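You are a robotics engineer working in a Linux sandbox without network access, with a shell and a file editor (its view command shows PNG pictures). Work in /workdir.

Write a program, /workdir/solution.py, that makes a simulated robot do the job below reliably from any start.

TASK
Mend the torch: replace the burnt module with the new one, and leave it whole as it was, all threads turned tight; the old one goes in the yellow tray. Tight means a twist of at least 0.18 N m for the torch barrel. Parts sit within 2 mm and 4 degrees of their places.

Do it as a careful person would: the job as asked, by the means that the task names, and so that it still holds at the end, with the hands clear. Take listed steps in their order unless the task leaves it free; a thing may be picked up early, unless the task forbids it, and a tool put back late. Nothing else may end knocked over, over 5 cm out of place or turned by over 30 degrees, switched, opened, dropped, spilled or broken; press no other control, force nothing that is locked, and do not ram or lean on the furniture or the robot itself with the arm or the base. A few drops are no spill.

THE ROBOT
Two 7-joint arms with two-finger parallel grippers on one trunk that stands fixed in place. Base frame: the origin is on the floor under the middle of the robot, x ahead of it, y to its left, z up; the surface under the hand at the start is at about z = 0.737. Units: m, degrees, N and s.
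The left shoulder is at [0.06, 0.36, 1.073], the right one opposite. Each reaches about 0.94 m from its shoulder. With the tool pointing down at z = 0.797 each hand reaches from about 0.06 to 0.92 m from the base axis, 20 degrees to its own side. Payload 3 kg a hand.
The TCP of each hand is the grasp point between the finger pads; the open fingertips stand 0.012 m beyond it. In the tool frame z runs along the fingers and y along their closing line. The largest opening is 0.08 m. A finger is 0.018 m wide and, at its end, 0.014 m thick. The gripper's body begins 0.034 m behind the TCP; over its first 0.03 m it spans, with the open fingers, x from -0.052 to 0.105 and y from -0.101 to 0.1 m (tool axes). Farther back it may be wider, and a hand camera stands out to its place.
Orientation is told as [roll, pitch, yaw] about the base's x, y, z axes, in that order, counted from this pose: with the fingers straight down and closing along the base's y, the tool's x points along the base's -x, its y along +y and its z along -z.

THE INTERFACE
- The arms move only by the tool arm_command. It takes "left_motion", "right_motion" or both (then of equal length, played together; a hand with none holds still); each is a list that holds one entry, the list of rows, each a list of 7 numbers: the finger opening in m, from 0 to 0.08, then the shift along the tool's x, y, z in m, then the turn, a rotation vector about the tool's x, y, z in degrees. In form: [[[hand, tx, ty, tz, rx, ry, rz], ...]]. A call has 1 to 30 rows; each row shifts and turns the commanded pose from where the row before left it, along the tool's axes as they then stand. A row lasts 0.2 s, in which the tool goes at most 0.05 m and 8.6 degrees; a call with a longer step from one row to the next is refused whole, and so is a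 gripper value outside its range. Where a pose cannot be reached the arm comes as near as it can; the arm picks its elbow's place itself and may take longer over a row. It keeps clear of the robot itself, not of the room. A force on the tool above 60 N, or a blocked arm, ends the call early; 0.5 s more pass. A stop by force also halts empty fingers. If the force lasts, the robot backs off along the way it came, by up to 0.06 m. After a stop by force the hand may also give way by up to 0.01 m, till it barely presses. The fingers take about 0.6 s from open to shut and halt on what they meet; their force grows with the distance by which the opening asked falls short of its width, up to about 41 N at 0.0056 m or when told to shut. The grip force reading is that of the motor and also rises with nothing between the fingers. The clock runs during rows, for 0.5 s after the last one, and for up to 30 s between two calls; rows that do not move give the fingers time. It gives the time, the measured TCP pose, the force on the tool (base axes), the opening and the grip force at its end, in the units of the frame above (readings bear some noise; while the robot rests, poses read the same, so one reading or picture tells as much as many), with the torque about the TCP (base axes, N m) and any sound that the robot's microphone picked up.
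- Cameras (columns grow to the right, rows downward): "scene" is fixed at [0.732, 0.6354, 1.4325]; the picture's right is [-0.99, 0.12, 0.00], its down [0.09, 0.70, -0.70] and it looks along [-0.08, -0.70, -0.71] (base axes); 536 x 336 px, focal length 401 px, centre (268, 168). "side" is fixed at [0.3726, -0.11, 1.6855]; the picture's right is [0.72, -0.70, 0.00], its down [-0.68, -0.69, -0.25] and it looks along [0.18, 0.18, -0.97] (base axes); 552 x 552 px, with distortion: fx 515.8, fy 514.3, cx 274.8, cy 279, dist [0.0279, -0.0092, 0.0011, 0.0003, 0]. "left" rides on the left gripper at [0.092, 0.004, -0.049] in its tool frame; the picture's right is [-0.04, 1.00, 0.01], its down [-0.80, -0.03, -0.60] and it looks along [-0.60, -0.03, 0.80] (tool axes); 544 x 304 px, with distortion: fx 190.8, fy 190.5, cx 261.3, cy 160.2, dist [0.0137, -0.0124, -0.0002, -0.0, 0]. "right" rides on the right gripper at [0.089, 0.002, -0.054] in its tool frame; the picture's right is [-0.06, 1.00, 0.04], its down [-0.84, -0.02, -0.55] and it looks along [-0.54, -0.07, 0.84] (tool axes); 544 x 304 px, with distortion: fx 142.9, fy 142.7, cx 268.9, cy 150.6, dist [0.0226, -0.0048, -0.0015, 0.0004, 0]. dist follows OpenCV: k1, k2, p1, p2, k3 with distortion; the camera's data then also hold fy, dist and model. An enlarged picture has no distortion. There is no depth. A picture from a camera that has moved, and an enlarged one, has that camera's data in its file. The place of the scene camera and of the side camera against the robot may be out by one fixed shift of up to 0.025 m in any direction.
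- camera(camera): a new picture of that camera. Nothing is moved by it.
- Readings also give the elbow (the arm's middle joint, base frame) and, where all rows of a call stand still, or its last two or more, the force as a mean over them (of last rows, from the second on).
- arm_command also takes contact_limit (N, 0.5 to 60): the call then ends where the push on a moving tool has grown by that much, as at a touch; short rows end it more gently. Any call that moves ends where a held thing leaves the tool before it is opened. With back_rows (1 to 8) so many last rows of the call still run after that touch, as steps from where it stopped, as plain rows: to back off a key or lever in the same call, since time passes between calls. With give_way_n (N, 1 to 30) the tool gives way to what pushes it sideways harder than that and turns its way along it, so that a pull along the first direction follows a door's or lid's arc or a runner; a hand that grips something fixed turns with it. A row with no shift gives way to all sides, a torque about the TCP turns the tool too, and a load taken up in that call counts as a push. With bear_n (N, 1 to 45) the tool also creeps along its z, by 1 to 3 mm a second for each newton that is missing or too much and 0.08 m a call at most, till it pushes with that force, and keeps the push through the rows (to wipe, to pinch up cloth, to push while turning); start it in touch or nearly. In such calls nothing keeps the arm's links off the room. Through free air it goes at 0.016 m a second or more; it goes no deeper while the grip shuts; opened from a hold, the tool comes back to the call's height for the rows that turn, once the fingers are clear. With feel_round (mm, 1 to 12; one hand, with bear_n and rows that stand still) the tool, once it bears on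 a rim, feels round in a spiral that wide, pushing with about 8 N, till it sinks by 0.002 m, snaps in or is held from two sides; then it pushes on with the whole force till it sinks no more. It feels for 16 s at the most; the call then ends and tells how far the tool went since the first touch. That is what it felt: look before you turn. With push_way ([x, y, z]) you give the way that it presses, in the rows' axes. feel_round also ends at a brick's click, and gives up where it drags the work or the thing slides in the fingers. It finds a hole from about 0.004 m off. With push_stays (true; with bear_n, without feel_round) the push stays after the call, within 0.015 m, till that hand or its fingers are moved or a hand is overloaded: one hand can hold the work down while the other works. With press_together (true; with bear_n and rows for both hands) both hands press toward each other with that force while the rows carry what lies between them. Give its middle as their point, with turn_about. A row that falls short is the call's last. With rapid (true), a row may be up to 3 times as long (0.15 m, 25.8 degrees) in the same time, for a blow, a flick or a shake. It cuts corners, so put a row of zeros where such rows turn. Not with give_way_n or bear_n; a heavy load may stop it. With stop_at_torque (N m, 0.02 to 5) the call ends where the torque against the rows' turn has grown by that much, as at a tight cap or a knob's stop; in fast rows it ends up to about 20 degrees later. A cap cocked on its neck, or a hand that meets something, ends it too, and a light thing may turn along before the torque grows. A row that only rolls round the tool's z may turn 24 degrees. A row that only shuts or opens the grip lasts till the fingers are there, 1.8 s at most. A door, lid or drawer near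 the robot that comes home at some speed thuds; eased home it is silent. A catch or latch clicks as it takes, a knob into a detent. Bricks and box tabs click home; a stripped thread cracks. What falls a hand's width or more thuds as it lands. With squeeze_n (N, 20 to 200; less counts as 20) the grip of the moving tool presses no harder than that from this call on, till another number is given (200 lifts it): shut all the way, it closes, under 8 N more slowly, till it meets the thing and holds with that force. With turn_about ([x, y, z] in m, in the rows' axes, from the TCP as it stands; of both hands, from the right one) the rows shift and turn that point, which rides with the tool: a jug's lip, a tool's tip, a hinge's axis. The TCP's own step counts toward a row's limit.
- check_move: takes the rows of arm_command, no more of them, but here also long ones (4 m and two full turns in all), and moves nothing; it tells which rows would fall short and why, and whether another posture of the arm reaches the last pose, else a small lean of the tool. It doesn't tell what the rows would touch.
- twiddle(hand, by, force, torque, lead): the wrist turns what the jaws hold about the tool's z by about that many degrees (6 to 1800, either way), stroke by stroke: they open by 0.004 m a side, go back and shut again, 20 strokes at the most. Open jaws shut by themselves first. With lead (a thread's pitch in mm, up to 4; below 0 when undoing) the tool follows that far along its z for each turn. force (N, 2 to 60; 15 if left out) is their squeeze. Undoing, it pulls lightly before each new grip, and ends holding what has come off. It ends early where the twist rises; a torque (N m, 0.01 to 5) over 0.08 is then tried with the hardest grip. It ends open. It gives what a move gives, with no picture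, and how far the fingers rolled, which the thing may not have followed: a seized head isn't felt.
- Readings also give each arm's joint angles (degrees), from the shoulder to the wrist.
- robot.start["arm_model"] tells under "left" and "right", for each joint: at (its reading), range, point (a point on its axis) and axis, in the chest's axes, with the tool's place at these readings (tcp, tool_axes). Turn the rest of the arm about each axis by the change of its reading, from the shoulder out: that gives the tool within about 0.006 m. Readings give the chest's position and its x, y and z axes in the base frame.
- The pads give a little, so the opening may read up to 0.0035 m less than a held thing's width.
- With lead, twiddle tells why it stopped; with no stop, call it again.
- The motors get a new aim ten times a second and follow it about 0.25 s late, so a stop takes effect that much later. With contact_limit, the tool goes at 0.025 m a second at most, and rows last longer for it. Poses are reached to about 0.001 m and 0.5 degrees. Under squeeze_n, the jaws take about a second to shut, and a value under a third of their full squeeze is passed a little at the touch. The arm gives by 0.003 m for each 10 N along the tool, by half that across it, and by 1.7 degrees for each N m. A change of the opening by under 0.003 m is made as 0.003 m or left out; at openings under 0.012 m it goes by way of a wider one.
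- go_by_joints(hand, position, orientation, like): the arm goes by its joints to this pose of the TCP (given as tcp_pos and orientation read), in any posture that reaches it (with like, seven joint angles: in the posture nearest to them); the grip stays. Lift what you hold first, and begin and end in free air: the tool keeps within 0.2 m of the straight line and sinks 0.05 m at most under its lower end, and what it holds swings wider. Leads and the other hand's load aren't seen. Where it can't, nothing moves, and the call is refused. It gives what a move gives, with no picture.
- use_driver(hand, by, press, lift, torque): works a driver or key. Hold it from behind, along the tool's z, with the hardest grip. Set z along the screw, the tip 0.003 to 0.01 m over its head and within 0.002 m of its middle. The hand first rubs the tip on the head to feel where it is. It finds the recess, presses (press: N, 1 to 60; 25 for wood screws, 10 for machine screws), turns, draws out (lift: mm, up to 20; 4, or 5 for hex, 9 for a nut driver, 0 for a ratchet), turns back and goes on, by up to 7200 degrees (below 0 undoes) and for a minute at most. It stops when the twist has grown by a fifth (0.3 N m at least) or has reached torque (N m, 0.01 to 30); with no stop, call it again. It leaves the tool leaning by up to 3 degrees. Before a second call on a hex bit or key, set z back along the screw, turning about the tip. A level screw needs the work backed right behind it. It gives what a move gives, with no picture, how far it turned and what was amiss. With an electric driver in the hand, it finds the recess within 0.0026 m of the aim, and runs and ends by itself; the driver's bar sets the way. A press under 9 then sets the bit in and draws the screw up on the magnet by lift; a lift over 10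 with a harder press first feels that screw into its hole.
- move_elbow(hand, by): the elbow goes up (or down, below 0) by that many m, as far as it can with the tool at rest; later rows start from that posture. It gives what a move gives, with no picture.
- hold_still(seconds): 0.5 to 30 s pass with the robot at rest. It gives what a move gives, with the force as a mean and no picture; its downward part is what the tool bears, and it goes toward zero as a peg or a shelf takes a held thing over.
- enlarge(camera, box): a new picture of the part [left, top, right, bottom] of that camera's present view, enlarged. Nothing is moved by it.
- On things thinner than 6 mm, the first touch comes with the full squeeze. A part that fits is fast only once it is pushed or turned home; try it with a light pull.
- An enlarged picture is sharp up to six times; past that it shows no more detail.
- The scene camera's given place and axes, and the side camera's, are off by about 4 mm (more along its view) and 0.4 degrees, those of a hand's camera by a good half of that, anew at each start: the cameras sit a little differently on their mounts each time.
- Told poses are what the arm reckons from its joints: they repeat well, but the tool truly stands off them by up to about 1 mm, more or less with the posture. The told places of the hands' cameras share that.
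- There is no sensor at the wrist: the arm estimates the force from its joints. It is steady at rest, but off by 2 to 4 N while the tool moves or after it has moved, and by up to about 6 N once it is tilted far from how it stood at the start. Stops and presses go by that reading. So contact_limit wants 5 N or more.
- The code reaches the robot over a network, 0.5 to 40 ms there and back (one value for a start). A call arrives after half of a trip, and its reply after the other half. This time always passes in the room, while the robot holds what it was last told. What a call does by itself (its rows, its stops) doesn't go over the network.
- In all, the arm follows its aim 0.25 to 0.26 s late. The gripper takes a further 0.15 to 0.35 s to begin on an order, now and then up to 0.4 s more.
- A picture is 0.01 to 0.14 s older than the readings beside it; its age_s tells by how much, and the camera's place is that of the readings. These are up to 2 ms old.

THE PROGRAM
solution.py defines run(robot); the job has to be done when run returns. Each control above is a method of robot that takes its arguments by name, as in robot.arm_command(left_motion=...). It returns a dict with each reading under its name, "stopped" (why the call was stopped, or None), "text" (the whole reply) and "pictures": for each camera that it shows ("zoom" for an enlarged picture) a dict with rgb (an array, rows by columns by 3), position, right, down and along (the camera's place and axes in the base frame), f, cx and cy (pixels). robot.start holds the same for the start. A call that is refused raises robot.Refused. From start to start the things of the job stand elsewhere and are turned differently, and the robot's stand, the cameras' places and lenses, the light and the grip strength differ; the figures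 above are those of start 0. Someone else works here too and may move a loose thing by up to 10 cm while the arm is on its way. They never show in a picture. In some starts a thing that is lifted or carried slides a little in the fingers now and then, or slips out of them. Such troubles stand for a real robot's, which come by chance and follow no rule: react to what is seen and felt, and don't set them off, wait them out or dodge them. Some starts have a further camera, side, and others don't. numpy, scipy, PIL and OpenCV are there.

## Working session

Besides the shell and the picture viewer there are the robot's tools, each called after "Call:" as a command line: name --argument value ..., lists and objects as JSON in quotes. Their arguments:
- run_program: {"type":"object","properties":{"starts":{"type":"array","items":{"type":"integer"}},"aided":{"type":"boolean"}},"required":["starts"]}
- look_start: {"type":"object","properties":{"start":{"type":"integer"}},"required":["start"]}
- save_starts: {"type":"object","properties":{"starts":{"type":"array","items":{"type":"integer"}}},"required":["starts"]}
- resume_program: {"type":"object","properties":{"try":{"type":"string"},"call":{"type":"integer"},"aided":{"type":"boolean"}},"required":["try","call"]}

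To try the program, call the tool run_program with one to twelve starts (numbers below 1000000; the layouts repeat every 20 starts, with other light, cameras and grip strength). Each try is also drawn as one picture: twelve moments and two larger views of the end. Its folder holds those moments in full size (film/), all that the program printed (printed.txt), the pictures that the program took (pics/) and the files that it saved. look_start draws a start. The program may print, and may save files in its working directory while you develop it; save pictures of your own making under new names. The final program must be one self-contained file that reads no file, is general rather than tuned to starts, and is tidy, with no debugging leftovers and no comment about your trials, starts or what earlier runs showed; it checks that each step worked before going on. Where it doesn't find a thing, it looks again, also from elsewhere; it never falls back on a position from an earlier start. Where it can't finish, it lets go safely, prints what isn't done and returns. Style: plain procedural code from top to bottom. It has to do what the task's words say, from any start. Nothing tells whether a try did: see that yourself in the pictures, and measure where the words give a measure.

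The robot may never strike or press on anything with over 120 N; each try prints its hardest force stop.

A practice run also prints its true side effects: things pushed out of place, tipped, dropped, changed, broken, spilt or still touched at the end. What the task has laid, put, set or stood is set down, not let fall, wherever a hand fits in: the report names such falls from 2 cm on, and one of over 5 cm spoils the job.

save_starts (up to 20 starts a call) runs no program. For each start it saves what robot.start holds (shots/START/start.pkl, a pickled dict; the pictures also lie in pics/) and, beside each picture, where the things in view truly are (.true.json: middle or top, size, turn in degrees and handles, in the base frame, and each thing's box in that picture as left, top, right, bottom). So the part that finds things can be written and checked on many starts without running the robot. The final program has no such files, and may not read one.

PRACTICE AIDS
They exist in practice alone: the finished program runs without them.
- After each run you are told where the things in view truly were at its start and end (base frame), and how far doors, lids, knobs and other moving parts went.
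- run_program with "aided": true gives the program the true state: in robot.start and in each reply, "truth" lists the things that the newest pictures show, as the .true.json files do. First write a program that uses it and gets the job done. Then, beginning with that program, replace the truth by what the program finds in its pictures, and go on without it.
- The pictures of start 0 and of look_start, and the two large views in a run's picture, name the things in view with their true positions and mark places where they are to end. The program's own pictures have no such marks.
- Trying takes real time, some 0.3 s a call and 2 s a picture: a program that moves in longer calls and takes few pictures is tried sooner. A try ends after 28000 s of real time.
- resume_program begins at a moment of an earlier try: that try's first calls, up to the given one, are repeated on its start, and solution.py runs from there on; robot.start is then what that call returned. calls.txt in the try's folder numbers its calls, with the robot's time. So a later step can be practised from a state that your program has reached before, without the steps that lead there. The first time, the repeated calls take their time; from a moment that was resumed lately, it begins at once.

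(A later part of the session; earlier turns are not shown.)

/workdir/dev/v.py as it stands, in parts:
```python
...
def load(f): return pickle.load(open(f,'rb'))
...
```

Call:
run_program --starts '[90,91,92,93,94,95,96,97,98,99]'

```text
start 90: the program ran to its end; ended at 577 s after 352 calls; force stops 0; side effects: none; picture: runs/054_start90/film.png
truly, at the start (base frame, m): new module middle [0.567, 0.014, 0.754], turned -46.0 degrees; torch reflector middle [0.505, 0.154, 0.821], turned -84.0 degrees; torch lens middle [0.505, 0.154, 0.839], turned -84.0 degrees; torch barrel middle [0.505, 0.154, 0.816], turned -84.0 degrees; burnt module middle [0.505, 0.154, 0.801], turned -84.0 degrees; yellow tray top [0.403, 0.05, 0.743], turned 27.0 degrees; wire middle [0.391, 0.54, 0.825], turned to -0.0 degrees (shut 0.0, open 80.0); tumbler middle [0.475, 0.347, 0.785], turned -75.0 degrees; wire middle [0.388, 0.566, 0.825], turned to -0.0 degrees (shut 0.0, open 80.0); wire middle [0.386, 0.592, 0.825], turned to -0.0 degrees (shut 0.0, open 80.0); yellow tray middle [0.403, 0.05, 0.75], turned 27.0 degrees; tea jar middle [0.576, -0.152, 0.79], turned -15.0 degrees; red lock peg middle [0.392, 0.513, 0.759], turned -84.0 degrees; wire middle [0.383, 0.618, 0.825], turned to -0.0 degrees (shut 0.0, open 80.0); wire middle [0.385, 0.592, 0.802], turned to 0.0 degrees (shut 0.0, open 80.0); thick yellow wire middle [0.39, 0.54, 0.767], turned -84.0 degrees
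truly, at the end (base frame, m): new module middle [0.504, 0.154, 0.801], turned -86.0 degrees; torch reflector middle [0.504, 0.154, 0.821], turned -68.0 degrees; torch lens middle [0.503, 0.154, 0.839], turned -68.0 degrees; torch barrel middle [0.505, 0.154, 0.816], turned 83.0 degrees; burnt module middle [0.4, 0.05, 0.758], turned -104.0 degrees; yellow tray top [0.403, 0.05, 0.743], turned 27.0 degrees; torch case middle [0.505, 0.154, 0.77], turned -83.0 degrees; leaflet middle [0.737, 0.077, 0.872], turned -76.0 degrees; yellow tray middle [0.403, 0.05, 0.75], turned 27.0 degrees; tumbler middle [0.475, 0.347, 0.785], turned -75.0 degrees; red bundle middle [0.513, -0.785, 0.752], turned -80.0 degrees; flat brown box left front ear middle [0.46, -0.642, 0.74], turned to -0.0 degrees (shut 90.0, open 0.0); blue bundle middle [0.526, -0.864, 0.752], turned -87.0 degrees; tea jar middle [0.576, -0.152, 0.79], turned -15.0 degrees
truly, parts that move: wire turns from 0 (shut) to 80 (open) degrees: -0 at the start, -0 to -0 on the way, -0 at the end; wire turns from 0 (shut) to 80 (open) degrees: -0 at the start, -0 to -0 on the way, -0 at the end; wire turns from 0 (shut) to 80 (open) degrees: -0 at the start, -0 to -0 on the way, -0 at the end; wire turns from 0 (shut) to 80 (open) degrees: -0 at the start, -0 to -0 on the way, -0 at the end; wire turns from 0 (shut) to 80 (open) degrees: 0 at the start, 0 to 0 on the way, 0 at the end; wire turns from 0 (shut) to 80 (open) degrees: 0 at the start, 0 to 0 on the way, 0 at the end; flat brown box left front ear turns from 90 (shut) to 0 (open) degrees: -0 at the start, -0 to -0 on the way, -0 at the end; flat brown box lid flap turns from 90 (shut) to 0 (open) degrees: 0 at the start, 0 to 0 on the way, 0 at the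 end
The torch is mended and the burnt module is in the tray.

start 91: the program ran to its end; ended at 635 s after 409 calls; force stops 0; side effects: none; picture: runs/054_start91/film.png
truly, at the start (base frame, m): new module middle [0.464, 0.003, 0.746], turned -26.0 degrees; torch reflector middle [0.516, 0.079, 0.815], turned -84.0 degrees; torch lens middle [0.516, 0.079, 0.833], turned -84.0 degrees; torch barrel middle [0.516, 0.079, 0.81], turned -84.0 degrees; yellow tray top [0.381, -0.042, 0.735], turned 106.0 degrees; wire middle [0.402, 0.46, 0.826], turned to -0.0 degrees (shut 0.0, open 80.0); wire middle [0.399, 0.489, 0.826], turned to -0.0 degrees (shut 0.0, open 80.0); wire middle [0.396, 0.518, 0.826], turned to -0.0 degrees (shut 0.0, open 80.0); red lock peg middle [0.403, 0.431, 0.753], turned -84.0 degrees; thick yellow wire middle [0.4, 0.46, 0.762], turned -84.0 degrees; wire middle [0.393, 0.547, 0.826], turned to -0.0 degrees (shut 0.0, open 80.0); leaflet middle [0.7, 0.119, 0.863], turned -88.0 degrees; thick grey wire middle [0.397, 0.489, 0.762], turned -84.0 degrees; thick orange wire middle [0.394, 0.518, 0.762], turned -84.0 degrees; thick black wire middle [0.391, 0.547, 0.762], turned -84.0 degrees; torch case middle [0.516, 0.079, 0.763], turned -84.0 degrees
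truly, at the end (base frame, m): new module middle [0.516, 0.078, 0.794], turned 67.0 degrees; torch reflector middle [0.517, 0.077, 0.815], turned -99.0 degrees; torch lens middle [0.517, 0.078, 0.833], turned -99.0 degrees; torch barrel middle [0.516, 0.078, 0.81], turned -86.0 degrees; burnt module middle [0.387, -0.045, 0.751], turned -92.0 degrees; yellow tray top [0.376, -0.045, 0.735], turned 110.0 degrees; torch case middle [0.516, 0.078, 0.763], turned -83.0 degrees; leaflet middle [0.7, 0.119, 0.863], turned -88.0 degrees; yellow tray middle [0.376, -0.045, 0.743], turned 110.0 degrees; flat brown box left front ear middle [0.474, -0.718, 0.732], turned to -0.0 degrees (shut 90.0, open 0.0); red bundle middle [0.528, -0.861, 0.743], turned -157.0 degrees; flat brown box left side middle [0.462, -0.613, 0.732], turned to 0.0 degrees (shut 90.0, open 0.0)
truly, parts that move: wire turns from 0 (shut) to 80 (open) degrees: -0 at the start, -0 to -0 on the way, -0 at the end; wire turns from 0 (shut) to 80 (open) degrees: -0 at the start, -0 to -0 on the way, -0 at the end; wire turns from 0 (shut) to 80 (open) degrees: -0 at the start, -0 to -0 on the way, -0 at the end; wire turns from 0 (shut) to 80 (open) degrees: -0 at the start, -0 to -0 on the way, -0 at the end; flat brown box left side turns from 90 (shut) to 0 (open) degrees: 0 at the start, 0 to 0 on the way, 0 at the end; wire turns from 0 (shut) to 80 (open) degrees: -0 at the start, -0 to -0 on the way, -0 at the end; flat brown box lid flap turns from 90 (shut) to 0 (open) degrees: 0 at the start, 0 to 0 on the way, 0 at the end; wire turns from 0 (shut) to 80 (open) degrees: -0 at the start, -0 to -0 on the way, -0 at the end
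Trouble: stopped in row 5 (left hand): the held thing left the tool; the commanded pose is now the measured one
The torch is mended and the burnt module is in the tray.

start 92: the program ran to its end; ended at 628 s after 408 calls; force stops 0; side effects: none; picture: runs/054_start92/film.png
truly, at the start (base frame, m): new module middle [0.288, 0.059, 0.745], turned 120.0 degrees; torch reflector middle [0.445, 0.007, 0.805], turned -90.0 degrees; torch lens middle [0.445, 0.007, 0.821], turned -90.0 degrees; torch barrel middle [0.445, 0.007, 0.801], turned -90.0 degrees; yellow tray top [0.492, -0.102, 0.736], turned -175.0 degrees; wire middle [0.371, 0.401, 0.822], turned to -0.0 degrees (shut 0.0, open 80.0); wire middle [0.371, 0.428, 0.822], turned to -0.0 degrees (shut 0.0, open 80.0); wire middle [0.37, 0.401, 0.799], turned to -0.0 degrees (shut 0.0, open 80.0); leaflet middle [0.675, -0.016, 0.865], turned -93.0 degrees; wire middle [0.371, 0.456, 0.822], turned to -0.0 degrees (shut 0.0, open 80.0); wire middle [0.37, 0.428, 0.799], turned to -0.0 degrees (shut 0.0, open 80.0); yellow tray middle [0.492, -0.102, 0.744], turned -175.0 degrees; red lock peg middle [0.369, 0.373, 0.753], turned -90.0 degrees; wire middle [0.371, 0.483, 0.822], turned to -0.0 degrees (shut 0.0, open 80.0); wire middle [0.37, 0.456, 0.799], turned to -0.0 degrees (shut 0.0, open 80.0); thick yellow wire middle [0.369, 0.401, 0.762], turned -90.0 degrees
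truly, at the end (base frame, m): new module middle [0.445, 0.008, 0.787], turned 130.0 degrees; torch reflector middle [0.444, 0.008, 0.805], turned -86.0 degrees; torch lens middle [0.445, 0.008, 0.821], turned -86.0 degrees; torch barrel middle [0.445, 0.007, 0.801], turned -9.0 degrees; burnt module middle [0.496, -0.104, 0.75], turned -154.0 degrees; yellow tray top [0.492, -0.102, 0.736], turned -175.0 degrees; torch case middle [0.445, 0.007, 0.76], turned -89.0 degrees; leaflet middle [0.675, -0.016, 0.865], turned -93.0 degrees; yellow tray middle [0.492, -0.102, 0.744], turned -175.0 degrees; flat brown box front wall middle [0.437, -0.778, 0.734], turned to -0.0 degrees (shut 90.0, open 0.0); flat brown box left front ear middle [0.319, -0.78, 0.734], turned to -0.0 degrees (shut 90.0, open 0.0); flat brown box wall top middle [0.437, -0.803, 0.734], turned to -0.0 degrees (shut 90.0, open 0.0); flat brown box middle [0.437, -0.675, 0.734], turned 0.0 degrees; flat brown box inner wall middle [0.438, -0.827, 0.734], turned to 0.0 degrees (shut 90.0, open 0.0); flat brown box left side middle [0.319, -0.675, 0.734], turned to 0.0 degrees (shut 90.0, open 0.0); red bundle middle [0.358, -0.928, 0.745], turned -86.0 degrees
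truly, parts that move: wire turns from 0 (shut) to 80 (open) degrees: -0 at the start, -0 to -0 on the way, -0 at the end; wire turns from 0 (shut) to 80 (open) degrees: -0 at the start, -0 to -0 on the way, -0 at the end; wire turns from 0 (shut) to 80 (open) degrees: -0 at the start, -0 to -0 on the way, -0 at the end; wire turns from 0 (shut) to 80 (open) degrees: -0 at the start, -0 to -0 on the way, -0 at the end; wire turns from 0 (shut) to 80 (open) degrees: -0 at the start, -0 to -0 on the way, -0 at the end; wire turns from 0 (shut) to 80 (open) degrees: -0 at the start, -0 to -0 on the way, -0 at the end; wire turns from 0 (shut) to 80 (open) degrees: -0 at the start, -0 to -0 on the way, -0 at the end; wire turns from 0 (shut) to 80 (open) degrees: -0 at the start, -0 to -0 on the way, -0 at the end
Trouble: stopped in row 4 (left hand): the held thing left the tool; the commanded pose is now the measured one
The torch is mended and the burnt module is in the tray.

start 93: the program ran to its end; ended at 647 s after 411 calls; force stops 0; side effects: none; picture: runs/054_start93/film.png
truly, at the start (base frame, m): new module middle [0.316, -0.109, 0.762], turned 145.0 degrees; torch reflector middle [0.44, 0.043, 0.831], turned -95.0 degrees; torch lens middle [0.44, 0.043, 0.849], turned -95.0 degrees; torch barrel middle [0.44, 0.043, 0.827], turned -95.0 degrees; burnt module middle [0.44, 0.043, 0.811], turned -95.0 degrees; yellow tray top [0.442, -0.125, 0.751], turned 131.0 degrees; leaflet middle [0.697, 0.001, 0.88], turned -100.0 degrees; yellow tray middle [0.442, -0.125, 0.759], turned 131.0 degrees; torch case middle [0.44, 0.043, 0.779], turned -95.0 degrees; flat brown box lid flap middle [0.396, -0.342, 0.749], turned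 to 0.0 degrees (shut 90.0, open 0.0); wire middle [0.399, 0.44, 0.841], turned to 0.0 degrees (shut 0.0, open 80.0); flat brown box right lid wing middle [0.495, -0.442, 0.749], turned to 0.0 degrees (shut 90.0, open 0.0); wire middle [0.399, 0.44, 0.817], turned to 0.0 degrees (shut 0.0, open 80.0); wire middle [0.401, 0.469, 0.841], turned to 0.0 degrees (shut 0.0, open 80.0); red lock peg middle [0.399, 0.411, 0.769], turned -95.0 degrees; wire middle [0.402, 0.468, 0.817], turned to 0.0 degrees (shut 0.0, open 80.0)
truly, at the end (base frame, m): new module middle [0.44, 0.043, 0.811], turned -149.0 degrees; torch reflector middle [0.44, 0.043, 0.831], turned -130.0 degrees; torch lens middle [0.439, 0.044, 0.849], turned -129.0 degrees; torch barrel middle [0.44, 0.043, 0.827], turned 11.0 degrees; burnt module middle [0.445, -0.125, 0.766], turned 168.0 degrees; yellow tray top [0.442, -0.125, 0.751], turned 131.0 degrees; torch case middle [0.44, 0.043, 0.779], turned -95.0 degrees; leaflet middle [0.697, 0.001, 0.88], turned -100.0 degrees; yellow tray middle [0.442, -0.125, 0.759], turned 131.0 degrees; flat brown box front wall middle [0.359, -0.738, 0.749], turned to -0.0 degrees (shut 90.0, open 0.0); flat brown box wall top middle [0.357, -0.763, 0.749], turned to -0.0 degrees (shut 90.0, open 0.0); flat brown box inner wall middle [0.355, -0.787, 0.749], turned to 0.0 degrees (shut 90.0, open 0.0); flat brown box right front ear middle [0.477, -0.751, 0.749], turned to -0.0 degrees (shut 90.0, open 0.0); flat brown box middle [0.369, -0.635, 0.749], turned -5.0 degrees; green bundle middle [0.415, -0.899, 0.761], turned -100.0 degrees; leaflet middle [0.655, -0.68, 0.88], turned -95.0 degrees
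truly, parts that move: flat brown box lid flap turns from 90 (shut) to 0 (open) degrees: 0 at the start, 0 to 0 on the way, 0 at the end; wire turns from 0 (shut) to 80 (open) degrees: 0 at the start, 0 to 0 on the way, 0 at the end; flat brown box right lid wing turns from 90 (shut) to 0 (open) degrees: 0 at the start, 0 to 0 on the way, 0 at the end; wire turns from 0 (shut) to 80 (open) degrees: 0 at the start, 0 to 0 on the way, 0 at the end; wire turns from 0 (shut) to 80 (open) degrees: 0 at the start, 0 to 0 on the way, 0 at the end; wire turns from 0 (shut) to 80 (open) degrees: 0 at the start, 0 to 0 on the way, 0 at the end; wire turns from 0 (shut) to 80 (open) degrees: 0 at the start, 0 to 0 on the way, 0 at the end; flat brown box front wall turns from 90 (shut) to 0 (open) degrees: -0 at the start, -0 to -0 on the way, -0 at the end
Trouble: the fingers did not shut on the new module
The torch is mended and the burnt module is in the tray.

start 94: the program ran to its end; ended at 507 s after 316 calls; force stops 0; side effects: none; picture: runs/054_start94/film.png
truly, at the start (base frame, m): new module middle [0.552, -0.092, 0.746], turned -45.0 degrees; torch reflector middle [0.534, 0.092, 0.807], turned -88.0 degrees; torch lens middle [0.534, 0.092, 0.823], turned -88.0 degrees; torch barrel middle [0.534, 0.092, 0.803], turned -88.0 degrees; yellow tray top [0.48, -0.084, 0.737], turned 83.0 degrees; green tea tin middle [0.556, 0.253, 0.788], turned -172.0 degrees; torch case middle [0.534, 0.092, 0.761], turned -88.0 degrees; flat brown box lid flap middle [0.541, -0.294, 0.735], turned to 0.0 degrees (shut 90.0, open 0.0); wire middle [0.445, 0.48, 0.828], turned to -0.0 degrees (shut 0.0, open 80.0); flat brown box right lid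 wing middle [0.653, -0.38, 0.735], turned to 0.0 degrees (shut 90.0, open 0.0); flat brown box lid middle [0.545, -0.388, 0.735], turned to 0.0 degrees (shut 90.0, open 0.0); wire middle [0.444, 0.509, 0.828], turned to -0.0 degrees (shut 0.0, open 80.0); red lock peg middle [0.443, 0.451, 0.755], turned -88.0 degrees; leaflet middle [0.794, -0.009, 0.866], turned -83.0 degrees; yellow tray middle [0.48, -0.084, 0.744], turned 83.0 degrees; wire middle [0.442, 0.538, 0.828], turned to -0.0 degrees (shut 0.0, open 80.0)
truly, at the end (base frame, m): new module middle [0.534, 0.093, 0.789], turned -57.0 degrees; torch reflector middle [0.534, 0.093, 0.807], turned -95.0 degrees; torch lens middle [0.534, 0.092, 0.823], turned -92.0 degrees; torch barrel middle [0.534, 0.092, 0.803], turned 131.0 degrees; burnt module middle [0.48, -0.086, 0.75], turned -43.0 degrees; yellow tray top [0.48, -0.084, 0.737], turned 83.0 degrees; torch case middle [0.534, 0.092, 0.761], turned -87.0 degrees; green tea tin middle [0.556, 0.253, 0.788], turned -172.0 degrees; leaflet middle [0.794, -0.009, 0.866], turned -83.0 degrees; yellow tray middle [0.48, -0.084, 0.744], turned 83.0 degrees; flat brown box left front ear middle [0.44, -0.699, 0.735], turned to -0.0 degrees (shut 90.0, open 0.0); red bundle middle [0.485, -0.846, 0.745], turned -84.0 degrees; flat brown box left side middle [0.436, -0.594, 0.735], turned to 0.0 degrees (shut 90.0, open 0.0); flat brown box inner wall middle [0.56, -0.742, 0.735], turned to 0.0 degrees (shut 90.0, open 0.0); flat brown box wall top middle [0.559, -0.717, 0.735], turned to -0.0 degrees (shut 90.0, open 0.0); blue bundle middle [0.493, -0.925, 0.746], turned -13.0 degrees
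truly, parts that move: flat brown box lid flap turns from 90 (shut) to 0 (open) degrees: 0 at the start, 0 to 0 on the way, 0 at the end; wire turns from 0 (shut) to 80 (open) degrees: -0 at the start, -0 to -0 on the way, -0 at the end; flat brown box right lid wing turns from 90 (shut) to 0 (open) degrees: 0 at the start, 0 to 0 on the way, 0 at the end; flat brown box lid turns from 90 (shut) to 0 (open) degrees: 0 at the start, 0 to 0 on the way, 0 at the end; wire turns from 0 (shut) to 80 (open) degrees: -0 at the start, -0 to -0 on the way, -0 at the end; wire turns from 0 (shut) to 80 (open) degrees: -0 at the start, -0 to -0 on the way, -0 at the end; flat brown box left front ear turns from 90 (shut) to 0 (open) degrees: -0 at the start, -0 to -0 on the way, -0 at the end; flat brown box left side turns from 90 (shut) to 0 (open) degrees: 0 at the start, 0 to 0 on the way, 0 at the end
The torch is mended and the burnt module is in the tray.

start 95: the program ran to its end; ended at 518 s after 319 calls; force stops 0; side effects: none; picture: runs/054_start95/film.png
truly, at the start (base frame, m): new module middle [0.538, 0.248, 0.751], turned -160.0 degrees; torch reflector middle [0.51, 0.138, 0.81], turned -84.0 degrees; torch lens middle [0.51, 0.138, 0.826], turned -84.0 degrees; torch barrel middle [0.51, 0.138, 0.808], turned 171.0 degrees; yellow tray top [0.386, -0.057, 0.741], turned 99.0 degrees; wire middle [0.392, 0.523, 0.825], turned to 0.0 degrees (shut 0.0, open 80.0); wire middle [0.393, 0.523, 0.802], turned to 0.0 degrees (shut 0.0, open 80.0); wire middle [0.389, 0.549, 0.825], turned to 0.0 degrees (shut 0.0, open 80.0); red lock peg middle [0.398, 0.496, 0.758], turned -84.0 degrees; wire middle [0.39, 0.549, 0.802],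 turned to 0.0 degrees (shut 0.0, open 80.0); thick yellow wire middle [0.394, 0.523, 0.767], turned -84.0 degrees; wire middle [0.387, 0.576, 0.802], turned to 0.0 degrees (shut 0.0, open 80.0); thick grey wire middle [0.391, 0.549, 0.767], turned -84.0 degrees; torch case middle [0.51, 0.138, 0.765], turned -84.0 degrees; yellow tray middle [0.386, -0.057, 0.748], turned 99.0 degrees; thick orange wire middle [0.388, 0.576, 0.767], turned -84.0 degrees
truly, at the end (base frame, m): new module middle [0.51, 0.138, 0.793], turned -141.0 degrees; torch reflector middle [0.51, 0.138, 0.81], turned -95.0 degrees; torch lens middle [0.51, 0.138, 0.826], turned -95.0 degrees; torch barrel middle [0.511, 0.138, 0.806], turned -162.0 degrees; burnt module middle [0.391, -0.059, 0.754], turned -82.0 degrees; yellow tray top [0.387, -0.058, 0.741], turned 99.0 degrees; torch case middle [0.511, 0.138, 0.765], turned -84.0 degrees; leaflet middle [0.731, 0.093, 0.87], turned -81.0 degrees; yellow tray middle [0.387, -0.058, 0.748], turned 99.0 degrees; red bundle middle [0.519, -0.801, 0.751], turned -80.0 degrees; flat brown box left front ear middle [0.465, -0.658, 0.739], turned to -0.0 degrees (shut 90.0, open 0.0); blue bundle middle [0.532, -0.88, 0.751], turned -87.0 degrees
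truly, parts that move: wire turns from 0 (shut) to 80 (open) degrees: 0 at the start, 0 to 0 on the way, 0 at the end; wire turns from 0 (shut) to 80 (open) degrees: 0 at the start, 0 to 0 on the way, 0 at the end; wire turns from 0 (shut) to 80 (open) degrees: 0 at the start, 0 to 0 on the way, 0 at the end; wire turns from 0 (shut) to 80 (open) degrees: 0 at the start, 0 to 0 on the way, 0 at the end; wire turns from 0 (shut) to 80 (open) degrees: 0 at the start, 0 to 0 on the way, 0 at the end; flat brown box left front ear turns from 90 (shut) to 0 (open) degrees: -0 at the start, -0 to -0 on the way, -0 at the end; flat brown box lid flap turns from 90 (shut) to 0 (open) degrees: 0 at the start, 0 to 0 on the way, 0 at the end; flat brown box lid turns from 90 (shut) to 0 (open) degrees: 0 at the start, 0 to 0 on the way, 0 at the end
The torch is mended and the burnt module is in the tray.

start 96: the program ran to its end; ended at 525 s after 329 calls; force stops 0; side effects: none; picture: runs/054_start96/film.png
truly, at the start (base frame, m): new module middle [0.344, -0.067, 0.757], turned 161.0 degrees; torch reflector middle [0.442, 0.077, 0.817], turned -89.0 degrees; torch lens middle [0.442, 0.077, 0.833], turned -89.0 degrees; torch barrel middle [0.442, 0.077, 0.813], turned -89.0 degrees; burnt module middle [0.442, 0.077, 0.799], turned -89.0 degrees; yellow tray top [0.482, -0.023, 0.748], turned 179.0 degrees; leaflet middle [0.688, -0.004, 0.877], turned -96.0 degrees; yellow tray middle [0.482, -0.023, 0.755], turned 179.0 degrees; tea jar middle [0.505, 0.285, 0.795], turned -177.0 degrees; torch case middle [0.442, 0.077, 0.772], turned -89.0 degrees; flat brown box lid flap middle [0.438, -0.31, 0.746], turned to 0.0 degrees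 (shut 90.0, open 0.0); tumbler middle [0.72, -0.338, 0.79], turned -158.0 degrees; flat brown box right lid wing middle [0.548, -0.399, 0.746], turned to 0.0 degrees (shut 90.0, open 0.0); red lock peg middle [0.361, 0.446, 0.764], turned -89.0 degrees; flat brown box lid middle [0.44, -0.403, 0.746], turned to 0.0 degrees (shut 90.0, open 0.0); flat brown box left lid wing middle [0.331, -0.402, 0.746], turned to 0.0 degrees (shut 90.0, open 0.0)
truly, at the end (base frame, m): new module middle [0.442, 0.077, 0.799], turned 175.0 degrees; torch reflector middle [0.443, 0.077, 0.817], turned -75.0 degrees; torch lens middle [0.443, 0.076, 0.833], turned -75.0 degrees; torch barrel middle [0.442, 0.077, 0.813], turned 116.0 degrees; burnt module middle [0.485, -0.024, 0.761], turned -139.0 degrees; yellow tray top [0.483, -0.023, 0.748], turned 179.0 degrees; torch case middle [0.442, 0.077, 0.772], turned -88.0 degrees; yellow tray middle [0.483, -0.023, 0.755], turned 179.0 degrees; leaflet middle [0.688, -0.004, 0.877], turned -96.0 degrees; tea jar middle [0.505, 0.285, 0.795], turned -177.0 degrees; red bundle middle [0.367, -0.859, 0.756], turned -85.0 degrees; flat brown box inner wall middle [0.446, -0.757, 0.746], turned to 0.0 degrees (shut 90.0, open 0.0); flat brown box left front ear middle [0.327, -0.712, 0.746], turned to -0.0 degrees (shut 90.0, open 0.0); flat brown box wall top middle [0.445, -0.733, 0.746], turned to -0.0 degrees (shut 90.0, open 0.0); flat brown box front wall middle [0.445, -0.708, 0.746], turned to -0.0 degrees (shut 90.0, open 0.0); green bundle middle [0.517, -0.862, 0.756], turned -94.0 degrees
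truly, parts that move: flat brown box lid flap turns from 90 (shut) to 0 (open) degrees: 0 at the start, 0 to 0 on the way, 0 at the end; flat brown box right lid wing turns from 90 (shut) to 0 (open) degrees: 0 at the start, 0 to 0 on the way, 0 at the end; flat brown box lid turns from 90 (shut) to 0 (open) degrees: 0 at the start, 0 to 0 on the way, 0 at the end; flat brown box left lid wing turns from 90 (shut) to 0 (open) degrees: 0 at the start, 0 to 0 on the way, 0 at the end; flat brown box left side turns from 90 (shut) to 0 (open) degrees: 0 at the start, 0 to 0 on the way, 0 at the end; flat brown box right front ear turns from 90 (shut) to 0 (open) degrees: -0 at the start, -0 to -0 on the way, -0 at the end; wire turns from 0 (shut) to 80 (open) degrees: 0 at the start, 0 to 0 on the way, 0 at the end; flat brown box left back ear turns from 90 (shut) to 0 (open) degrees: 0 at the start, 0 to 0 on the way, 0 at the end
The torch is mended and the burnt module is in the tray.

start 97: the program ran to its end; ended at 635 s after 410 calls; force stops 0; side effects: none; picture: runs/054_start97/film.png
truly, at the start (base frame, m): new module middle [0.464, 0.151, 0.748], turned -140.0 degrees; torch reflector middle [0.448, 0.061, 0.813], turned -83.0 degrees; torch lens middle [0.448, 0.061, 0.831], turned -83.0 degrees; torch barrel middle [0.448, 0.061, 0.809], turned -83.0 degrees; yellow tray top [0.418, -0.147, 0.738], turned 146.0 degrees; tea jar middle [0.628, -0.246, 0.785], turned -93.0 degrees; green vacuum flask middle [0.464, 0.455, 0.849], turned -142.0 degrees; leaflet middle [0.687, 0.122, 0.867], turned -75.0 degrees; flat brown box lid flap middle [0.482, -0.325, 0.735], turned to 0.0 degrees (shut 90.0, open 0.0); flat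 brown box right lid wing middle [0.601, -0.402, 0.735], turned to 0.0 degrees (shut 90.0, open 0.0); yellow tray middle [0.418, -0.147, 0.744], turned 146.0 degrees; red lock peg middle [0.331, 0.416, 0.755], turned -83.0 degrees; thick yellow wire middle [0.329, 0.443, 0.764], turned -83.0 degrees; flat brown box lid middle [0.493, -0.418, 0.735], turned to 0.0 degrees (shut 90.0, open 0.0); thick grey wire middle [0.326, 0.471, 0.764], turned -83.0 degrees; thick orange wire middle [0.322, 0.498, 0.764], turned -83.0 degrees
truly, at the end (base frame, m): new module middle [0.447, 0.06, 0.794], turned -48.0 degrees; torch reflector middle [0.447, 0.06, 0.813], turned -67.0 degrees; torch lens middle [0.447, 0.061, 0.831], turned -66.0 degrees; torch barrel middle [0.448, 0.061, 0.809], turned -84.0 degrees; burnt module middle [0.42, -0.149, 0.752], turned -169.0 degrees; yellow tray top [0.418, -0.147, 0.738], turned 146.0 degrees; torch case middle [0.448, 0.061, 0.764], turned -83.0 degrees; leaflet middle [0.687, 0.122, 0.867], turned -75.0 degrees; yellow tray middle [0.418, -0.147, 0.744], turned 146.0 degrees; flat brown box left front ear middle [0.411, -0.736, 0.735], turned to -0.0 degrees (shut 90.0, open 0.0); flat brown box left side middle [0.399, -0.631, 0.735], turned to 0.0 degrees (shut 90.0, open 0.0); red bundle middle [0.466, -0.878, 0.747], turned -79.0 degrees; flat brown box front wall middle [0.528, -0.72, 0.735], turned to -0.0 degrees (shut 90.0, open 0.0); flat brown box wall top middle [0.531, -0.745, 0.735], turned to -0.0 degrees (shut 90.0, open 0.0); flat brown box inner wall middle [0.534, -0.769, 0.735], turned to 0.0 degrees (shut 90.0, open 0.0); flat brown box middle [0.516, -0.618, 0.735], turned 7.0 degrees
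truly, parts that move: flat brown box lid flap turns from 90 (shut) to 0 (open) degrees: 0 at the start, 0 to 0 on the way, 0 at the end; flat brown box right lid wing turns from 90 (shut) to 0 (open) degrees: 0 at the start, 0 to 0 on the way, 0 at the end; flat brown box lid turns from 90 (shut) to 0 (open) degrees: 0 at the start, 0 to 0 on the way, 0 at the end; flat brown box left front ear turns from 90 (shut) to 0 (open) degrees: -0 at the start, -0 to -0 on the way, -0 at the end; flat brown box left side turns from 90 (shut) to 0 (open) degrees: 0 at the start, 0 to 0 on the way, 0 at the end; flat brown box wall top turns from 90 (shut) to 0 (open) degrees: -0 at the start, -0 to -0 on the way, -0 at the end; flat brown box front wall turns from 90 (shut) to 0 (open) degrees: -0 at the start, -0 to -0 on the way, -0 at the end; flat brown box inner wall turns from 90 (shut) to 0 (open) degrees: 0 at the start, 0 to 0 on the way, 0 at the end
Trouble: the barrel is not where it was
The torch is mended and the burnt module is in the tray.

start 98: the program ran to its end; ended at 869 s after 531 calls; force stops 0; side effects: none; picture: runs/054_start98/film.png
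truly, at the start (base frame, m): new module middle [0.36, 0.011, 0.746], turned -154.0 degrees; torch reflector middle [0.474, 0.114, 0.813], turned -96.0 degrees; torch lens middle [0.474, 0.114, 0.83], turned -96.0 degrees; torch barrel middle [0.474, 0.114, 0.809], turned 69.0 degrees; yellow tray top [0.462, -0.034, 0.736], turned -69.0 degrees; wire middle [0.435, 0.516, 0.817], turned to 0.0 degrees (shut 0.0, open 80.0); wire middle [0.438, 0.542, 0.817], turned to 0.0 degrees (shut 0.0, open 80.0); wire middle [0.44, 0.568, 0.817], turned to 0.0 degrees (shut 0.0, open 80.0); red lock peg middle [0.435, 0.49, 0.752], turned -96.0 degrees; thick yellow wire middle [0.437, 0.516, 0.76], turned -96.0 degrees; wire middle [0.443, 0.594, 0.817], turned to 0.0 degrees (shut 0.0, open 80.0); wire middle [0.445, 0.62, 0.817], turned to 0.0 degrees (shut 0.0, open 80.0); leaflet middle [0.688, 0.08, 0.865], turned -99.0 degrees; torch case middle [0.474, 0.114, 0.762], turned -96.0 degrees; yellow tray middle [0.462, -0.034, 0.743], turned -69.0 degrees; leaflet middle [0.725, 0.644, 0.865], turned -122.0 degrees
truly, at the end (base frame, m): new module middle [0.475, 0.114, 0.793], turned -120.0 degrees; torch reflector middle [0.475, 0.115, 0.813], turned -67.0 degrees; torch lens middle [0.475, 0.114, 0.83], turned 172.0 degrees; torch barrel middle [0.474, 0.114, 0.808], turned -122.0 degrees; burnt module middle [0.465, -0.036, 0.75], turned -37.0 degrees; yellow tray top [0.462, -0.034, 0.736], turned -69.0 degrees; torch case middle [0.474, 0.114, 0.762], turned -95.0 degrees; leaflet middle [0.688, 0.08, 0.865], turned -99.0 degrees; yellow tray middle [0.462, -0.034, 0.743], turned -69.0 degrees; green bundle middle [0.443, -0.827, 0.745], turned -101.0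 degrees; flat brown box inner wall middle [0.384, -0.715, 0.733], turned to 0.0 degrees (shut 90.0, open 0.0); red bundle middle [0.294, -0.808, 0.745], turned -92.0 degrees; flat brown box wall top middle [0.386, -0.691, 0.733], turned to -0.0 degrees (shut 90.0, open 0.0); flat brown box front wall middle [0.388, -0.666, 0.733], turned to -0.0 degrees (shut 90.0, open 0.0); blue bundle middle [0.292, -0.888, 0.745], turned -99.0 degrees; yellow bundle middle [0.44, -0.907, 0.745], turned -94.0 degrees
truly, parts that move: wire turns from 0 (shut) to 80 (open) degrees: 0 at the start, 0 to 0 on the way, 0 at the end; wire turns from 0 (shut) to 80 (open) degrees: 0 at the start, 0 to 0 on the way, 0 at the end; wire turns from 0 (shut) to 80 (open) degrees: 0 at the start, 0 to 0 on the way, 0 at the end; wire turns from 0 (shut) to 80 (open) degrees: 0 at the start, 0 to 0 on the way, 0 at the end; wire turns from 0 (shut) to 80 (open) degrees: 0 at the start, 0 to 0 on the way, 0 at the end; wire turns from 0 (shut) to 80 (open) degrees: 0 at the start, 0 to 0 on the way, 0 at the end; flat brown box lid flap turns from 90 (shut) to 0 (open) degrees: 0 at the start, 0 to 0 on the way, 0 at the end; flat brown box right lid wing turns from 90 (shut) to 0 (open) degrees: 0 at the start, 0 to 0 on the way, 0 at the end
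Trouble: the optics did not stay where it was put
The torch is mended and the burnt module is in the tray.

start 99: the program ran to its end; ended at 506 s after 311 calls; force stops 0; side effects: none; picture: runs/054_start99/film.png
truly, at the start (base frame, m): new module middle [0.563, 0.101, 0.761], turned -128.0 degrees; torch reflector middle [0.505, 0.114, 0.825], turned -95.0 degrees; torch lens middle [0.505, 0.114, 0.842], turned -95.0 degrees; torch barrel middle [0.505, 0.114, 0.823], turned -40.0 degrees; yellow tray top [0.364, 0.063, 0.751], turned -97.0 degrees; wire middle [0.464, 0.514, 0.832], turned to -0.0 degrees (shut 0.0, open 80.0); wire middle [0.463, 0.514, 0.81], turned to 0.0 degrees (shut 0.0, open 80.0); wire middle [0.466, 0.54, 0.832], turned to -0.0 degrees (shut 0.0, open 80.0); red lock peg middle [0.459, 0.488, 0.767], turned -95.0 degrees; wire middle [0.465, 0.54, 0.81], turned to 0.0 degrees (shut 0.0, open 80.0); thick yellow wire middle [0.462, 0.514, 0.775], turned -95.0 degrees; wire middle [0.468, 0.566, 0.832], turned to -0.0 degrees (shut 0.0, open 80.0); leaflet middle [0.745, 0.119, 0.879], turned -88.0 degrees; wire middle [0.467, 0.566, 0.81], turned to 0.0 degrees (shut 0.0, open 80.0); thick grey wire middle [0.464, 0.54, 0.775], turned -95.0 degrees; wire middle [0.47, 0.592, 0.832], turned to -0.0 degrees (shut 0.0, open 80.0)
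truly, at the end (base frame, m): new module middle [0.505, 0.113, 0.806], turned -144.0 degrees; torch reflector middle [0.505, 0.113, 0.825], turned -90.0 degrees; torch lens middle [0.505, 0.113, 0.842], turned -90.0 degrees; torch barrel middle [0.505, 0.114, 0.82], turned -145.0 degrees; burnt module middle [0.365, 0.065, 0.765], turned -74.0 degrees; yellow tray top [0.364, 0.063, 0.751], turned -97.0 degrees; torch case middle [0.505, 0.114, 0.776], turned -94.0 degrees; leaflet middle [0.745, 0.119, 0.879], turned -88.0 degrees; yellow tray middle [0.364, 0.063, 0.759], turned -97.0 degrees; red bundle middle [0.341, -0.811, 0.759], turned -91.0 degrees; flat brown box inner wall middle [0.429, -0.717, 0.748], turned to 0.0 degrees (shut 90.0, open 0.0); flat brown box wall top middle [0.431, -0.693, 0.748], turned to -0.0 degrees (shut 90.0, open 0.0); flat brown box front wall middle [0.433, -0.668, 0.748], turned to -0.0 degrees (shut 90.0, open 0.0); green bundle middle [0.49, -0.828, 0.759], turned -100.0 degrees; flat brown box left front ear middle [0.315, -0.661, 0.748], turned to -0.0 degrees (shut 90.0, open 0.0); blue bundle middle [0.34, -0.891, 0.759], turned -98.0 degrees
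truly, parts that move: wire turns from 0 (shut) to 80 (open) degrees: -0 at the start, -0 to -0 on the way, -0 at the end; wire turns from 0 (shut) to 80 (open) degrees: 0 at the start, 0 to 0 on the way, 0 at the end; wire turns from 0 (shut) to 80 (open) degrees: -0 at the start, -0 to -0 on the way, -0 at the end; wire turns from 0 (shut) to 80 (open) degrees: 0 at the start, 0 to 0 on the way, 0 at the end; wire turns from 0 (shut) to 80 (open) degrees: -0 at the start, -0 to -0 on the way, -0 at the end; wire turns from 0 (shut) to 80 (open) degrees: 0 at the start, 0 to 0 on the way, 0 at the end; wire turns from 0 (shut) to 80 (open) degrees: -0 at the start, -0 to -0 on the way, -0 at the end; wire turns from 0 (shut) to 80 (open) degrees: 0 at the start, 0 to 0 on the way, 0 at the end
The torch is mended and the burnt module is in the tray.
```

```bash
cd /workdir
cat > dev/around.py <<'E'
import sys, glob, json, os, numpy as np, cv2
rows=[]
for run in sys.argv[1:]:
    fs=sorted(glob.glob(f'/workdir/runs/{run}/pics/*_zoom.png'))
    z=[json.load(open(f[:-4]+'.json'))['position'][2] for f in fs]
    hi=[k for k in range(27,len(fs)-8) if min(z[k:k+9])>1.02]
    k=hi[0]; print(run,[os.path.basename(f)[:3] for f in fs[k-5:k]])
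    row=[]
    for f in fs[k-4:k]+[fs[k+3]]:
        im=cv2.resize(cv2.imread(f),(380,212),interpolation=cv2.INTER_AREA)
        cv2.putText(im,run[-2:]+':'+os.path.basename(f)[:3],(4,16),0,0.55,(0,0,255),2); row.append(im)
    rows.append(np.hstack(row))
cv2.imwrite('/workdir/dev/troubles.png',np.vstack(rows))
E
python3 dev/around.py 053_start83 054_start93 054_start91 054_start92 054_start97 054_start98
```

```text
053_start83 ['253', '256', '258', '263', '265']
054_start93 ['252', '255', '257', '261', '263']
054_start91 ['216', '219', '224', '226', '229']
054_start92 ['264', '266', '270', '273', '276']
054_start97 ['325', '332', '334', '336', '340']
054_start98 ['199', '203', '210', '212', '214']
```

View /workdir/dev/troubles.png

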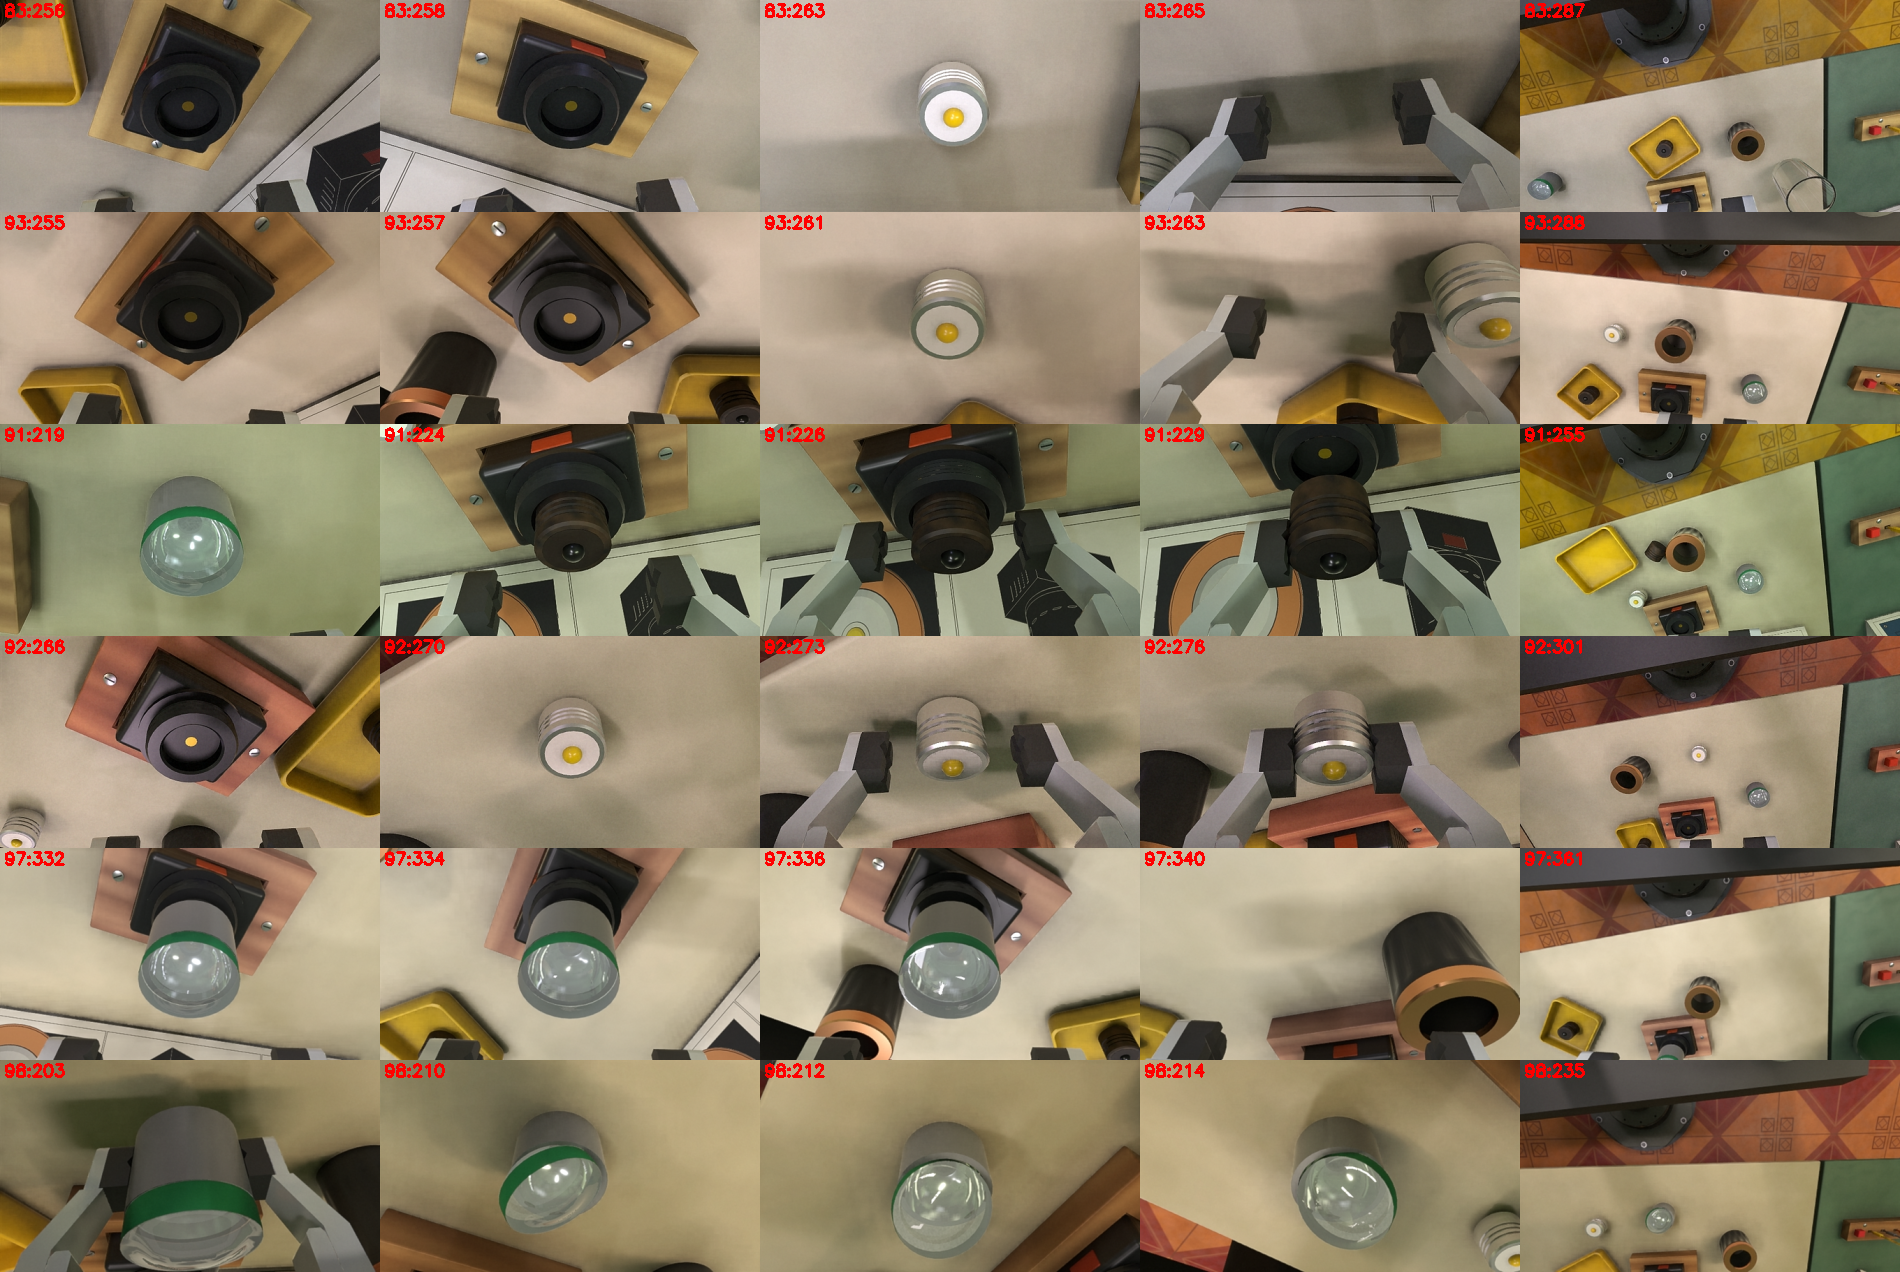

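```bash
cd /workdir; cmp solution.py dev/final_v9.py && echo "solution.py is the tested version"; grep -n "^import\|^from\|^def run" solution.py; grep -c "truth\|open(\|pickle\|_log" solution.py
```

```text
solution.py is the tested version
7:import cv2
8:import numpy as np
9:from scipy import ndimage
10:from scipy.optimize import least_squares
11:from scipy.spatial.transform import Rotation
1170:def run(robot):
0
```

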